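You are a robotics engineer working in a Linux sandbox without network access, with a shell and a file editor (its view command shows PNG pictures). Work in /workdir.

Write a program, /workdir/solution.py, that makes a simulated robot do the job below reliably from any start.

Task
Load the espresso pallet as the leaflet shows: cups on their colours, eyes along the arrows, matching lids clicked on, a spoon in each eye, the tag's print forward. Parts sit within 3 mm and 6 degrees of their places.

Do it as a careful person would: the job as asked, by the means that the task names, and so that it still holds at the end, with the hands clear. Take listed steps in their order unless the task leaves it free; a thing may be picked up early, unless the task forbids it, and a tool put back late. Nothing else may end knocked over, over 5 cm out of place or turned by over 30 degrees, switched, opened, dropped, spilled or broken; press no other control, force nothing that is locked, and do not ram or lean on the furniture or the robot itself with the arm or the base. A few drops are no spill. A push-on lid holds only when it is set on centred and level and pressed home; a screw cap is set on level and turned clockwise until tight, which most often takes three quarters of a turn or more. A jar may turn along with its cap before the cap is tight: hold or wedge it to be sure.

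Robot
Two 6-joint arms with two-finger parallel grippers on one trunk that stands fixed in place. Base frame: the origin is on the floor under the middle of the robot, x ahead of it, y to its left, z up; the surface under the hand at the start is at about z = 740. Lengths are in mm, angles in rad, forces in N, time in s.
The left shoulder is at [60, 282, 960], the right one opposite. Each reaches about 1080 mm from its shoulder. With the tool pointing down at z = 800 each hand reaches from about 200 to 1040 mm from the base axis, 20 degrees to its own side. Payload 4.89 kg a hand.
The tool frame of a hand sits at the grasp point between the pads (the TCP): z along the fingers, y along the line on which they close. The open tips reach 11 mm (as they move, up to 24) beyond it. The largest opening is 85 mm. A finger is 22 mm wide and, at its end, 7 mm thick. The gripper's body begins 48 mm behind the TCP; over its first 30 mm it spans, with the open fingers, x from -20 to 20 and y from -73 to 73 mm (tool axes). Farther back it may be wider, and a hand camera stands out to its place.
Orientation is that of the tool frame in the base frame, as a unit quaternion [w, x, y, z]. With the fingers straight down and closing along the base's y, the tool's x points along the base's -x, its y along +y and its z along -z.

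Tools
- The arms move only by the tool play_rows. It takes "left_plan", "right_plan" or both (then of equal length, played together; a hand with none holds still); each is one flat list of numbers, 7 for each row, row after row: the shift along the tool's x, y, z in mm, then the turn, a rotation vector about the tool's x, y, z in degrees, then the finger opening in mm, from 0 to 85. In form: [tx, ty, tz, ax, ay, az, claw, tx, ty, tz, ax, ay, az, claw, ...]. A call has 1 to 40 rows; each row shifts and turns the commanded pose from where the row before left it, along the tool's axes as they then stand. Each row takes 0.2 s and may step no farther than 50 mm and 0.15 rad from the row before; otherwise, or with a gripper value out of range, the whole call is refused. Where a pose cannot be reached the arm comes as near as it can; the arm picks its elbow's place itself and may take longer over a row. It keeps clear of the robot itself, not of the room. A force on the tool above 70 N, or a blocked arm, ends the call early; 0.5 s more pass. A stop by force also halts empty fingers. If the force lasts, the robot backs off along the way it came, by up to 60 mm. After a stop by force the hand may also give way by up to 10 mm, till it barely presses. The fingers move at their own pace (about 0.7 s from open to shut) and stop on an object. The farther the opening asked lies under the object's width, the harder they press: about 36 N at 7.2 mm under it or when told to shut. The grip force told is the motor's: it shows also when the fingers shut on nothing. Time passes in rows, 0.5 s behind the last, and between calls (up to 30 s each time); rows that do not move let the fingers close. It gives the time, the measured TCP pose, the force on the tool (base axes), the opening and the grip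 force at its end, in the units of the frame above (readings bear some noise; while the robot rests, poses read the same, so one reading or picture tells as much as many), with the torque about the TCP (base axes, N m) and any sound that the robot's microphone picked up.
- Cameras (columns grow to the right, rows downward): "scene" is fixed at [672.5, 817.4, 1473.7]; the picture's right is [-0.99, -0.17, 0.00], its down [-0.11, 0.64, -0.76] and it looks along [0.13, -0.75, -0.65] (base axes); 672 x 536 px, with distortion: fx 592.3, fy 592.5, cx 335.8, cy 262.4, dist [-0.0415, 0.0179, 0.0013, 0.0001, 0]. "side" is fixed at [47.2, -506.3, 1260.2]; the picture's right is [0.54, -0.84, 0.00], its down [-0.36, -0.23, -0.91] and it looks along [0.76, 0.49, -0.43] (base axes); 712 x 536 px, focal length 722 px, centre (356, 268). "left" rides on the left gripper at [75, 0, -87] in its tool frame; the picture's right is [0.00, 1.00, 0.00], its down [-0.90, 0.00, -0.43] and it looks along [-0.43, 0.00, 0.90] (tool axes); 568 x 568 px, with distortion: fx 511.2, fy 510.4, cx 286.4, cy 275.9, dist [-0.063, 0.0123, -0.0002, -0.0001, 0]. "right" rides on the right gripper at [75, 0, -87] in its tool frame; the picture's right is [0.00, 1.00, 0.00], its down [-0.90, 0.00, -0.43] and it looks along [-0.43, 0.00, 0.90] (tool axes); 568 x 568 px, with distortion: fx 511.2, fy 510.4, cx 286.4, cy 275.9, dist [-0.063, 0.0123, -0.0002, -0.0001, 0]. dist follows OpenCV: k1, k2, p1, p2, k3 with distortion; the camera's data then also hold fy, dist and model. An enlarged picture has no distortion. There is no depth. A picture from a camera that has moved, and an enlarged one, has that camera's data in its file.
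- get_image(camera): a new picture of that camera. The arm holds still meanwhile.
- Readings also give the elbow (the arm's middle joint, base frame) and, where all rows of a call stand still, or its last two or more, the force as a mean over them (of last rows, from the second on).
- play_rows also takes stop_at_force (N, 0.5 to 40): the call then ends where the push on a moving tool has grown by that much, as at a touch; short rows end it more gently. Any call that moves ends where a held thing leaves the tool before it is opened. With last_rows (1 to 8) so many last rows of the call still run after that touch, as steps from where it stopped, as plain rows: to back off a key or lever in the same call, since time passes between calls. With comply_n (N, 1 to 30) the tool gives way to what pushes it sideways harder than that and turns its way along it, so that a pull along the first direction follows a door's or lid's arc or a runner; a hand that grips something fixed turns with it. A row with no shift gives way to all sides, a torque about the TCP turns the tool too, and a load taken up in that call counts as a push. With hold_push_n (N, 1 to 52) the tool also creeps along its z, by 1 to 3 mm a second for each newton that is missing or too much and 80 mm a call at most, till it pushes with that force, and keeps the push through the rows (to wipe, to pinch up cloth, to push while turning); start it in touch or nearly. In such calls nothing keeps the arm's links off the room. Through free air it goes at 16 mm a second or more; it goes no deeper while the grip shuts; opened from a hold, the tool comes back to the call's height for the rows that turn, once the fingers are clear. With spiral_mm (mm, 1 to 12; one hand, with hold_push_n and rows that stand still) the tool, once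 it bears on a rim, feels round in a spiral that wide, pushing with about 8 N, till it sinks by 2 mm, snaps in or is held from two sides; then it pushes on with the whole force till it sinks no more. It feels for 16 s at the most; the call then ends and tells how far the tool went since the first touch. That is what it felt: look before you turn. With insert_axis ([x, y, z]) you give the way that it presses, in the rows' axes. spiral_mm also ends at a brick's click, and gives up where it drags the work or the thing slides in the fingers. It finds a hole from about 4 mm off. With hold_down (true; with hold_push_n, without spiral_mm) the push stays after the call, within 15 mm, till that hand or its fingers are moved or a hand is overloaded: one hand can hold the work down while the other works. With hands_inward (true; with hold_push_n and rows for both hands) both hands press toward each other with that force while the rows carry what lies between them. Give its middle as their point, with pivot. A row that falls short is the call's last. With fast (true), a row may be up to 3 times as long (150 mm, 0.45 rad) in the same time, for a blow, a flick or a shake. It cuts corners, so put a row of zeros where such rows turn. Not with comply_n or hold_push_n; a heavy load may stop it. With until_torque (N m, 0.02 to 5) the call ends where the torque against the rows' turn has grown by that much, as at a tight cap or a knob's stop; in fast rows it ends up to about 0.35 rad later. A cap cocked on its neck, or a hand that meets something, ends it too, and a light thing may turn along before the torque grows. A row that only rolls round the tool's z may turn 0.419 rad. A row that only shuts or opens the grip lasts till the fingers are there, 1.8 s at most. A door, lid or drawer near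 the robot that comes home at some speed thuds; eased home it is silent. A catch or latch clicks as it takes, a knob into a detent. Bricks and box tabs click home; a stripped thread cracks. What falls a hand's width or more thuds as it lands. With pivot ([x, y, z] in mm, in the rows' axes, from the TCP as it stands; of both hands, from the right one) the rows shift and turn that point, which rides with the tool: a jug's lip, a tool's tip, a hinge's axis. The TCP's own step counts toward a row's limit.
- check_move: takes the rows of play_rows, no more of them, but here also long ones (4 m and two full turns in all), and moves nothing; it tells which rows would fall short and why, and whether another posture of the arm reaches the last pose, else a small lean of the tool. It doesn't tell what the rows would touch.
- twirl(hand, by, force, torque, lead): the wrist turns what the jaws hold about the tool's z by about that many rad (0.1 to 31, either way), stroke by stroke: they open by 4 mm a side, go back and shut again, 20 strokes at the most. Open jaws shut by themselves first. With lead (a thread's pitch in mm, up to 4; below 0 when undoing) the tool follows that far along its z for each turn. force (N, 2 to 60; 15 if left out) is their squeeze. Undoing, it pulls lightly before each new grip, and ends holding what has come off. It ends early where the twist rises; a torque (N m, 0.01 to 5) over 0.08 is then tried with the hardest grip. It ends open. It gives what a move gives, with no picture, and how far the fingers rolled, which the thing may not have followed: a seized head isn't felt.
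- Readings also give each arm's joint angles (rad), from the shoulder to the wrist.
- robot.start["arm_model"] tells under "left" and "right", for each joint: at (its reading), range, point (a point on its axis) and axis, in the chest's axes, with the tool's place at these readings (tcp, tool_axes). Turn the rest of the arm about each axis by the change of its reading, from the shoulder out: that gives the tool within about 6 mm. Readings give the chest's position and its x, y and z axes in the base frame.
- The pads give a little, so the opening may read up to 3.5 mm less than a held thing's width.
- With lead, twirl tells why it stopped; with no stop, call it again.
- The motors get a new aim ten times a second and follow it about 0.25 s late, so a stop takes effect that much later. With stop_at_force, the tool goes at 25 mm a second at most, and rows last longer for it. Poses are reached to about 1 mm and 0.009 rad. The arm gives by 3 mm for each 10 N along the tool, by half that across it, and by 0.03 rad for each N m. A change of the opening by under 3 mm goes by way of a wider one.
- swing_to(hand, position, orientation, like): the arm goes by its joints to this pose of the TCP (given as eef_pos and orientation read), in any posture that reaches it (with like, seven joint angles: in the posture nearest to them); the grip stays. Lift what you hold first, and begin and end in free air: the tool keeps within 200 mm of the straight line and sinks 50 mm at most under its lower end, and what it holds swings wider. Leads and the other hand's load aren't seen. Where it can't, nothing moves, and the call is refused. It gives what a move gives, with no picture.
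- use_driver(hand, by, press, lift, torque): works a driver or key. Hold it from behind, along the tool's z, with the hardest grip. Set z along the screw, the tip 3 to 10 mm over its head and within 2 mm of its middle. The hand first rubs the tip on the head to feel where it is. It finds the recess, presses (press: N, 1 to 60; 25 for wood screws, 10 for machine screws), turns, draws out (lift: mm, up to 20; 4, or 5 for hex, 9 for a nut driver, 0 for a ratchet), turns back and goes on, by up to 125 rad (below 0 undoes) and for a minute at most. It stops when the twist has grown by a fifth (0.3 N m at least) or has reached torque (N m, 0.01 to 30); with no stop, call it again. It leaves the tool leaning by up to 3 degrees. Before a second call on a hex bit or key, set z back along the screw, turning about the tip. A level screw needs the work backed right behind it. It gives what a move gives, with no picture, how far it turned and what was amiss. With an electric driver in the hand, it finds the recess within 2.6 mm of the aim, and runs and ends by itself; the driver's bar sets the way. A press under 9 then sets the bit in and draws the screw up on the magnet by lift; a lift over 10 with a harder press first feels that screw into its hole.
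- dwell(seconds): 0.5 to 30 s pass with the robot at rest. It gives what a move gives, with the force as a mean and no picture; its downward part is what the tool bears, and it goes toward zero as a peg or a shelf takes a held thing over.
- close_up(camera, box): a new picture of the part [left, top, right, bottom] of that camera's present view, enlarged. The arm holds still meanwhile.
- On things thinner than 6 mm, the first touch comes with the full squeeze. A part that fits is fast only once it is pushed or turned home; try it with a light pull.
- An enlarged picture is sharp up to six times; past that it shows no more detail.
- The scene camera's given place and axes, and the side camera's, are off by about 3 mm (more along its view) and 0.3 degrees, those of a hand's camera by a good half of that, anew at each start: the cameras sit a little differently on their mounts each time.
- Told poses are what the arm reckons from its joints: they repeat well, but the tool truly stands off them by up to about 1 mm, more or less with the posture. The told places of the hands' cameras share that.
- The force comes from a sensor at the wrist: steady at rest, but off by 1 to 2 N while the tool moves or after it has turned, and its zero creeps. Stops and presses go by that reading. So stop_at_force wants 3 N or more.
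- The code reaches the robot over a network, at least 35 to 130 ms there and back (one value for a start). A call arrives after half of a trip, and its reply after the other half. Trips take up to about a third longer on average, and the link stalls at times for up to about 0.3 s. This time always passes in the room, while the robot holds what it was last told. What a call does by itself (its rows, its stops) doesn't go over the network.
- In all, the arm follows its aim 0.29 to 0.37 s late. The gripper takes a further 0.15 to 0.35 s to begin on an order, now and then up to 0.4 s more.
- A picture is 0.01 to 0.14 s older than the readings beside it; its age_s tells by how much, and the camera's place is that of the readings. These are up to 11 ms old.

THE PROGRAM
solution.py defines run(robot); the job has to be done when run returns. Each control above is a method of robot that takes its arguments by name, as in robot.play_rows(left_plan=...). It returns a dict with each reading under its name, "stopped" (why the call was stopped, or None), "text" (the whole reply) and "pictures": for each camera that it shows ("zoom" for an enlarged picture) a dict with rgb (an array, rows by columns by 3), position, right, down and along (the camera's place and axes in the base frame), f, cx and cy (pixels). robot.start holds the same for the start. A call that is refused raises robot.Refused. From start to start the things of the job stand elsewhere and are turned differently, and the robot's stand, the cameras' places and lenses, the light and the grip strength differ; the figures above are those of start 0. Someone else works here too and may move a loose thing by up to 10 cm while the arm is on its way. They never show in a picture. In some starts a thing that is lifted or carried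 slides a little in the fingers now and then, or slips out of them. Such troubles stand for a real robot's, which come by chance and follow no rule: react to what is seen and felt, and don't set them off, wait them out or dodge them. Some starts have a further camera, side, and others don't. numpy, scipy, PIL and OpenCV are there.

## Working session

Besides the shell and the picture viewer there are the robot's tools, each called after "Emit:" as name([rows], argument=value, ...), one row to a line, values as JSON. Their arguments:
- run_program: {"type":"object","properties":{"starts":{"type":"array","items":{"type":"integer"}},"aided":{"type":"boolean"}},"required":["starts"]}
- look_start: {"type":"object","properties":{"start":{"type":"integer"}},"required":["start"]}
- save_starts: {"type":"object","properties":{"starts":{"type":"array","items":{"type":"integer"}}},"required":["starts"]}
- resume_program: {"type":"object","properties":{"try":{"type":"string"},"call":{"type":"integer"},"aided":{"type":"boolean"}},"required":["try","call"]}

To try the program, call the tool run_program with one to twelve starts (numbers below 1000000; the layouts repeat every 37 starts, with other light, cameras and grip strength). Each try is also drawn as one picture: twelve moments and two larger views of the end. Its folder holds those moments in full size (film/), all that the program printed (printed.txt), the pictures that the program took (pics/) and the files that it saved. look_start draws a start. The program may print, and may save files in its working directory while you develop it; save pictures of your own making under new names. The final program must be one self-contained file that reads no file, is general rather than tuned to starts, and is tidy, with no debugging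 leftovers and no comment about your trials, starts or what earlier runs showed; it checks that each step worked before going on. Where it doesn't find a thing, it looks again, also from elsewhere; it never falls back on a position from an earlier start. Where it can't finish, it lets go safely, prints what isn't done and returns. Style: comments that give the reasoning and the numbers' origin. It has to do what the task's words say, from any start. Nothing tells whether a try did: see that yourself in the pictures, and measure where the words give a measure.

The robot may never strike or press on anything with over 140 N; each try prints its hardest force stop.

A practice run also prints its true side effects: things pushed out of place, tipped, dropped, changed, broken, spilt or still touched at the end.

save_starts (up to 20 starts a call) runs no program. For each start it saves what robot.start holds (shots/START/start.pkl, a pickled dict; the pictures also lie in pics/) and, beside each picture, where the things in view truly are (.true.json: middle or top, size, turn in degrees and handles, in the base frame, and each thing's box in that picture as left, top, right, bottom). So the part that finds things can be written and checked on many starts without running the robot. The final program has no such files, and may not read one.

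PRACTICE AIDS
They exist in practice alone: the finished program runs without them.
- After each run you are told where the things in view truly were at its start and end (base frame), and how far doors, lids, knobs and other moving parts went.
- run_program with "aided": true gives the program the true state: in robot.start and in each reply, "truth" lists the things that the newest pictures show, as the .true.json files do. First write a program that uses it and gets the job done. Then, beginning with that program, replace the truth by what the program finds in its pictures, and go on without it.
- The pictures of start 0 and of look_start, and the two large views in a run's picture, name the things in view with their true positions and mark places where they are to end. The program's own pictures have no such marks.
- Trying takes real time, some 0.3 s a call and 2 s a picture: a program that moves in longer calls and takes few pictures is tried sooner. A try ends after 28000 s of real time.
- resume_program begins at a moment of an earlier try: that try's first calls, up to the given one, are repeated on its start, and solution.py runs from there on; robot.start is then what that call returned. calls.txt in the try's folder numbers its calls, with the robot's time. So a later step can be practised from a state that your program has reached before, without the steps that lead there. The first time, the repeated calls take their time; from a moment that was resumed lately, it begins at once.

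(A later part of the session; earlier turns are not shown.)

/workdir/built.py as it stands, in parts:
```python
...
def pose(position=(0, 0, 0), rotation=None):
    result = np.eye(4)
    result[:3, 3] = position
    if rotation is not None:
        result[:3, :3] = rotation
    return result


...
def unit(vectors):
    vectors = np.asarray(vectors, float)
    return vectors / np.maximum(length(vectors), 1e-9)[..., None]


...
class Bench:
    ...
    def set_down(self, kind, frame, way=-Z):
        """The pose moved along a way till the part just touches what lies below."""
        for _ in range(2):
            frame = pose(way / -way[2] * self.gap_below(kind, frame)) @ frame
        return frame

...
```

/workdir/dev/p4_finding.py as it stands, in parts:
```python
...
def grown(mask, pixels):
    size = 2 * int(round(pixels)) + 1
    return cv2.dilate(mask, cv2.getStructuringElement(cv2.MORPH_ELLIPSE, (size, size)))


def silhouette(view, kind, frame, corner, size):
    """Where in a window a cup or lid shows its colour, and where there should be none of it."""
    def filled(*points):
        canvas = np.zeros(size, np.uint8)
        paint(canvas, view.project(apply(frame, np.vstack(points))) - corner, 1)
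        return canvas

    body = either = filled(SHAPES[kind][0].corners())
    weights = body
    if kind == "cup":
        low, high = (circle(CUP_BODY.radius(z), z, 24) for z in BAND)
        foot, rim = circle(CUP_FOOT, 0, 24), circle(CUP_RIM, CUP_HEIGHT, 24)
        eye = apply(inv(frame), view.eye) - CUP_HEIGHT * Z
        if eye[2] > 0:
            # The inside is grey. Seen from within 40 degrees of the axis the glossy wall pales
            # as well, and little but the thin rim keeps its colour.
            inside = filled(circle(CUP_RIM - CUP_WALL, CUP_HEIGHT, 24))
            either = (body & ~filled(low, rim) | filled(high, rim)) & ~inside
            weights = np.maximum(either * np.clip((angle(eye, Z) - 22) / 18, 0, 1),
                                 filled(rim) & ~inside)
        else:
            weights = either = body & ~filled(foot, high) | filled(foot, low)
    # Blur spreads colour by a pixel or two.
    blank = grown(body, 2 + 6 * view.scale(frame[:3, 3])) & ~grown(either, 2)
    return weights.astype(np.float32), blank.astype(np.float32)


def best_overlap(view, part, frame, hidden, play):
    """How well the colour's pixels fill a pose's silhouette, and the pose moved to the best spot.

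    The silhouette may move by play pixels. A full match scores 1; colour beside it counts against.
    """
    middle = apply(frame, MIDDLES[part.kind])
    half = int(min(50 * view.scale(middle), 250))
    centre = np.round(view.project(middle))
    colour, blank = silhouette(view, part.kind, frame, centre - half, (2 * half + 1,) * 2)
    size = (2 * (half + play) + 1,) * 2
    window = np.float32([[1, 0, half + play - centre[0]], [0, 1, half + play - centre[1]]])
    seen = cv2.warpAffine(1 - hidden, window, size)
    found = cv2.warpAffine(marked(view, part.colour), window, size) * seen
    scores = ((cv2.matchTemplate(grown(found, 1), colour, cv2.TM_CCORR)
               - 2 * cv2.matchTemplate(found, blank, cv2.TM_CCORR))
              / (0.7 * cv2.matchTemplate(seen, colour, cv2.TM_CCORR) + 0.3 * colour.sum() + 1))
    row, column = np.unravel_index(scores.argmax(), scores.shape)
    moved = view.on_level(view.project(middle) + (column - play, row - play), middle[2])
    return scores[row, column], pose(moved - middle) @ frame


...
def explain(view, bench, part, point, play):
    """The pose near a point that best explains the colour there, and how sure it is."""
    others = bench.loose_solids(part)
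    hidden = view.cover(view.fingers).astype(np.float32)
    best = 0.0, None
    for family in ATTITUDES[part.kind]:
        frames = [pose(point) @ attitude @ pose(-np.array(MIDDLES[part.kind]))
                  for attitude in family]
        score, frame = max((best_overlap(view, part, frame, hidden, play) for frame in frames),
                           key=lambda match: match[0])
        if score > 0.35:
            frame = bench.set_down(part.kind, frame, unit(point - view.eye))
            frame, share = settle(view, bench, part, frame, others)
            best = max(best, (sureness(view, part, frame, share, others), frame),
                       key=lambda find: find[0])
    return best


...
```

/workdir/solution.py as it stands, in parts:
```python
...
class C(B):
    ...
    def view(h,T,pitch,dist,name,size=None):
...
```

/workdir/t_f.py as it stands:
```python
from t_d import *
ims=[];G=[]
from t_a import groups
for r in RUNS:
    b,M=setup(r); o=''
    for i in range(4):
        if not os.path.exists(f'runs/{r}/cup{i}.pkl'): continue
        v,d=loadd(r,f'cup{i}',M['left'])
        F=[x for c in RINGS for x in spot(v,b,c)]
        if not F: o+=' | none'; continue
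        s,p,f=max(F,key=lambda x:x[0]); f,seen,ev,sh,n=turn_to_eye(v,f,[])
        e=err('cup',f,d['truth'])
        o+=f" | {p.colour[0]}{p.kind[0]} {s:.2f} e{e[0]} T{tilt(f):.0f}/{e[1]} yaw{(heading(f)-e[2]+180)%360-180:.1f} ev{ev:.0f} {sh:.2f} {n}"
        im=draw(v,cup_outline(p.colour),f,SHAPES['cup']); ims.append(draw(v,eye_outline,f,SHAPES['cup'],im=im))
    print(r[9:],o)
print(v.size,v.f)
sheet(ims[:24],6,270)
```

View /workdir/v/a.png

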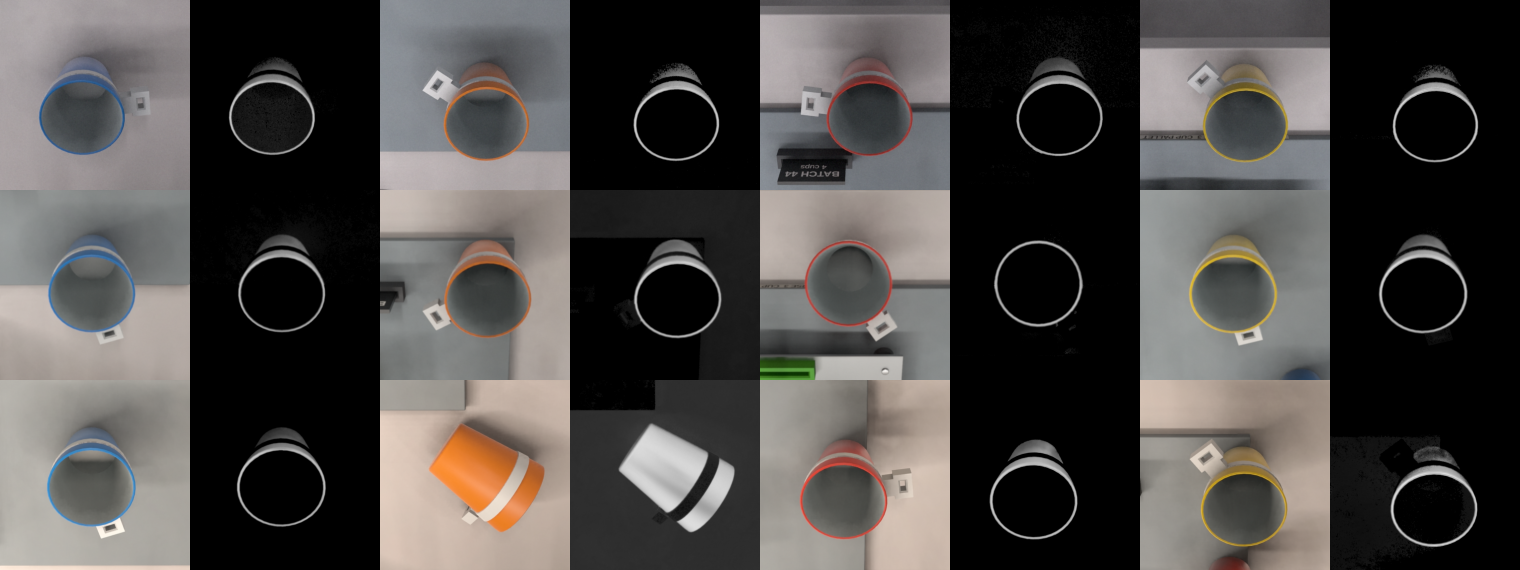

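```bash
cd /workdir; python - <<'EOF'
s=open('dev/p4_finding.py').read()
s=s.replace('''    # Blur spreads colour by a pixel or two.
    blank = grown(body, 2 + 6 * view.scale(frame[:3, 3])) & ~grown(either, 2)''','''    # Blur spreads colour by a pixel or two, and the pose is only a guess.
    scale = view.scale(frame[:3, 3])
    blank = grown(body, 2 + 7 * scale) & ~grown(either, 1.5 + 1.2 * scale)''')
s=s.replace("cv2.matchTemplate(grown(found, 1), colour","cv2.matchTemplate(grown(found, view.scale(middle)), colour")
s=s.replace('''        frames = [pose(point) @ attitude @ pose(-np.array(MIDDLES[part.kind]))
                  for attitude in family]
''','''        frames = [bench.set_down(part.kind, pose(point) @ attitude @ inv(pose(MIDDLES[part.kind])),
                                 way) for attitude in family]
''')
s=s.replace("frame = bench.set_down(part.kind, frame, unit(point - view.eye))","frame = bench.set_down(part.kind, frame, way)")
s=s.replace('''    best = 0.0, None
    for family''','''    way, best = unit(point - view.eye), (0.0, None)
    for family''')
open('dev/p4_finding.py','w').write(s)
EOF
export OMP_NUM_THREADS=1 OPENBLAS_NUM_THREADS=1; python t_f.py
```

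```text
12  | bc 0.64 e[0.7 0.1 1.8] T0/0 yaw0.2 ev27 0.91 46 | oc 0.80 e[-5.   4.9  3.1] T81/83 yaw2.6 ev11 0.64 24 | rc 0.67 e[0.8 1.3 1.2] T0/0 yaw-0.1 ev38 0.92 75 | yc 0.43 e[ 0.5 -0.6  1.1] T0/0 yaw-0.4 ev31 0.89 80
16  | bc 0.44 e[-1.  -0.7  2. ] T0/0 yaw0.1 ev27 0.87 62 | oc 0.63 e[-0.6 -0.4  1.4] T0/0 yaw-0.3 ev24 0.77 80 | rc 0.70 e[ 1.6 -4.7  8.7] T57/58 yaw0.2 ev7 0.86 12 | bc 0.69 e[ 2.5 -2.1  1.9] T6/0 yaw-170.5 ev2 0.17 66
20  | bc 0.89 e[-0.1 -8.1  5.4] T82/83 yaw0.7 ev31 0.93 61 | oc 0.65 e[-1.1  0.4  2.4] T0/0 yaw0.9 ev32 0.75 71 | rc 0.61 e[ 0.4 -0.1  1.4] T0/0 yaw0.4 ev36 0.81 77 | yc 0.58 e[0.5 0.4 1.8] T0/0 yaw0.0 ev20 0.84 48
3  | bc 0.69 e[-1.1  0.2  2.3] T0/0 yaw-0.2 ev21 1.00 36 | oc 0.62 e[-0.7  0.7  2.3] T0/0 yaw0.2 ev37 0.89 80 | rc 0.73 e[ 2.3 -4.7  6.8] T56/57 yaw0.1 ev15 0.93 27 | yc 0.54 e[-0.9 -0.   2.1] T0/0 yaw0.2 ev36 0.88 75
36  | bc 0.83 e[ 0.8  7.1 -2.1] T82/84 yaw0.6 ev40 0.86 79 | oc 0.66 e[-0.8 -0.3  1.9] T0/0 yaw0.0 ev42 0.82 83 | rc 0.59 e[-1.5  0.2  1.8] T0/0 yaw0.1 ev39 0.87 76 | yc 0.44 e[-2.1  0.2  2. ] T0/0 yaw0.2 ev31 0.81 80
43  | bc 0.58 e[-1.6  0.3  2.1] T0/0 yaw-0.8 ev30 0.78 75 | oc 0.58 e[-1.7 -0.2  1.7] T0/0 yaw0.1 ev37 0.80 81 | rc 0.61 e[-1.1 -0.4  2.2] T0/0 yaw0.3 ev38 0.93 76 | yc 0.50 e[-0.8 -0.1  0.6] T0/0 yaw0.1 ev40 0.87 80
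51  | bc 0.51 e[0.2 0.  1.4] T0/0 yaw0.1 ev41 0.89 71 | oc 0.72 e[-2.4 -7.7  4.7] T85/83 yaw0.5 ev19 0.81 50 | rc 0.56 e[-1.8  0.6  2.5] T0/0 yaw-0.6 ev37 0.83 78 | yc 0.65 e[ 0.9 -0.   0.8] T0/0 yaw0.1 ev20 0.89 45
7  | bc 0.76 e[-0.8  0.4  0.9] T0/0 yaw0.0 ev26 0.72 46 | oc 0.82 e[-1.1 -0.9  1.3] T0/0 yaw0.4 ev29 0.74 64 | none | yc 0.71 e[-0.8  0.5  1.1] T0/0 yaw-0.5 ev25 0.83 46
9  | bc 0.84 e[-0.4 -7.2  4.7] T82/83 yaw0.4 ev33 0.89 61 | oc 0.71 e[-0.9  1.3  2.2] T0/0 yaw-0.4 ev30 0.79 62 | rc 0.79 e[-7.8  1.9  4. ] T82/83 yaw-174.0 ev17 0.50 50 | yc 0.65 e[0.4 0.7 1.3] T0/0 yaw-0.2 ev23 0.90 44
[568 568] 1123.6
```

```bash
cd /workdir; ls runs/007_start9 runs/007_start9/pics | head -50 | tr '\n' ' '; head -8 runs/007_start9/calls.txt | cut -c1-200; grep -h -i "stopped\|heard\|snap" runs/00[56]_start0/printed.txt | cut -c1-330 | head; df -h . | tail -1; sed -n '/^def refit/,/^def sureness/p' dev/p4_finding.py
```

```text
runs/007_start9: calls.txt cup0.pkl cup1.pkl cup2.pkl cup3.pkl film film.png leaflet.pkl lid0.pkl lid1.pkl lid2.pkl lid3.pkl pallet.pkl pics printed.txt s0.pkl s1.pkl s2.pkl s3.pkl solution.py spoons.pkl tag.pkl  runs/007_start9/pics: 000_left.json 000_left.png 000_right.json 000_right.png 000_scene.json 000_scene.png 000_side.json 000_side.png 003_left.json 003_left.png 006_left.json 006_left.png 008_left.json 008_left.png 010_left.json 010_left.png 013_zoom.json 013_zoom.png 015_zoom.json 015_zoom.png 017_zoom.json 017_zoom.png 020_zoom.json 020_zoom.png 022_zoom.json 1 1.9 s play_rows
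2 3.6 s play_rows
3 3.7 s get_image
4 5.4 s play_rows
5 5.6 s get_image
6 7.8 s play_rows
7 7.9 s get_image
8 9.6 s play_rows
stopped stopped in row 10 (left hand): the force on the tool changed by as much as was asked; the commanded pose now lies on the row's line, as far along as the tool got
set t 26.6 [870.5  59.4 833.8] [ 0.   -0.25 90.  ] F [-0.2, 0.5, 1.2] T [-0.04, 0.0, 0.01] w 51.7 g 35.5 stopped in row 10 (left hand): the force on the tool changed by as much as was asked; the commanded pose now lies on the row's line, as far along as the tool got {'stopped in row 10 (left hand)': "the force on the tool change
stopped in row 10 (left hand): the force on the tool changed by as much as was asked; the commanded pose now lies on the row's line, as far along as the tool got
stopped stopped in row 10 (right hand): the force on the tool changed by as much as was asked; the commanded pose now lies on the row's line, as far along as the tool got
touch t 46.7 [864.3  59.9 844.4] [  0.35 -20.15  -0.12] F [0.1, 0.3, 0.5] T [-0.01, -0.07, -0.01] w 60.5 g 35.6 stopped in row 10 (right hand): the force on the tool changed by as much as was asked; the commanded pose now lies on the row's line, as far along as the tool got {'stopped in row 10 (right hand)': "the force on the to
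set t 18.6 [780.5 -30.  842.8] err [0.5 0.  0. ] [ 0.  -0.1 -0.1] F [0.1, 0.0, 0.4] w 53.2 g 35.5 stopped in row 7 (left ha 
touch t 41.4 [780.  -30.7 842.6] err [ 0.  -0.7  0. ] [ 0.   0.  -0.2] F [-0.1, -0.5, 2.0] w 59.6 g 35.0 stopped in row 9 (right h 
press t 44.3 [780.8 -30.6 840.2] err [ 0.8 -0.6  5.1] [-0.5  0.  -0.3] F [-1.2, -1.7, 11.2] w 59.6 g 35.9  {'heard': 'snap'}
touch t 59.9 [780.3 -30.5 836.3] err [ 0.3 -0.5  0. ] [-0.1 -0.1  0.1] F [0.6, 0.1, 1.8] w 59.6 g 34.6 stopped in row 10 (right  
touch t 67.9 [780.2 -30.4 859.2] err [ 0.2 -0.4  0. ] [-0.1 -0.1  0.1] F [0.1, 0.7, 1.4] w 0.0 g 25.8 stopped in row 14 (right  
/dev/vda        252G  2.0G   80G   3% /
def refit(view, part, frame, doubt, reach, others=()):
    """Fit a cup's or lid's outline; doubt is in mm across, mm in height and degrees of tilt."""
    outline = (cup_outline if part.kind == "cup" else lid_outline)(part.colour)
    own = SHAPES[part.kind]
    across, height, lean = doubt
    found, share, count = fit(view, outline, frame, [across, across, height, lean, lean, lean],
                              reach, MIDDLES[part.kind], own, others)
    # The outline is round, so any turn about the part's own axis is no more than drift.
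    turned = aligned(frame, found[:3, 2])
    return pose(found[:3, 3], turned[:3, :3]), share * min(count / 50, 1)


def settle(view, bench, part, frame, others, reach=6):
    """Fit a part that rests on something: its pose, and how well its outline was found."""
    middle = MIDDLES[part.kind]
    frame, _ = refit(view, part, frame, (8, 4, 8), reach, others)
    way = unit(apply(frame, middle) - view.eye)
    leaning = refit(view, part, bench.set_down(part.kind, frame, way), (4, 0.7, 4), 2, others)
    if tilt(frame) > 12:
        return leaning
    # Most parts stand level, and knowing that makes for a better fit.
    level = bench.set_down(part.kind, aligned(frame, Z, middle), way)
    level = refit(view, part, level, (4, 0.7, 0), 3, others)
    return level if tilt(leaning[0]) < 4 or level[1] > leaning[1] + 0.03 else leaning


def sureness(view, part, frame, share, others):
```

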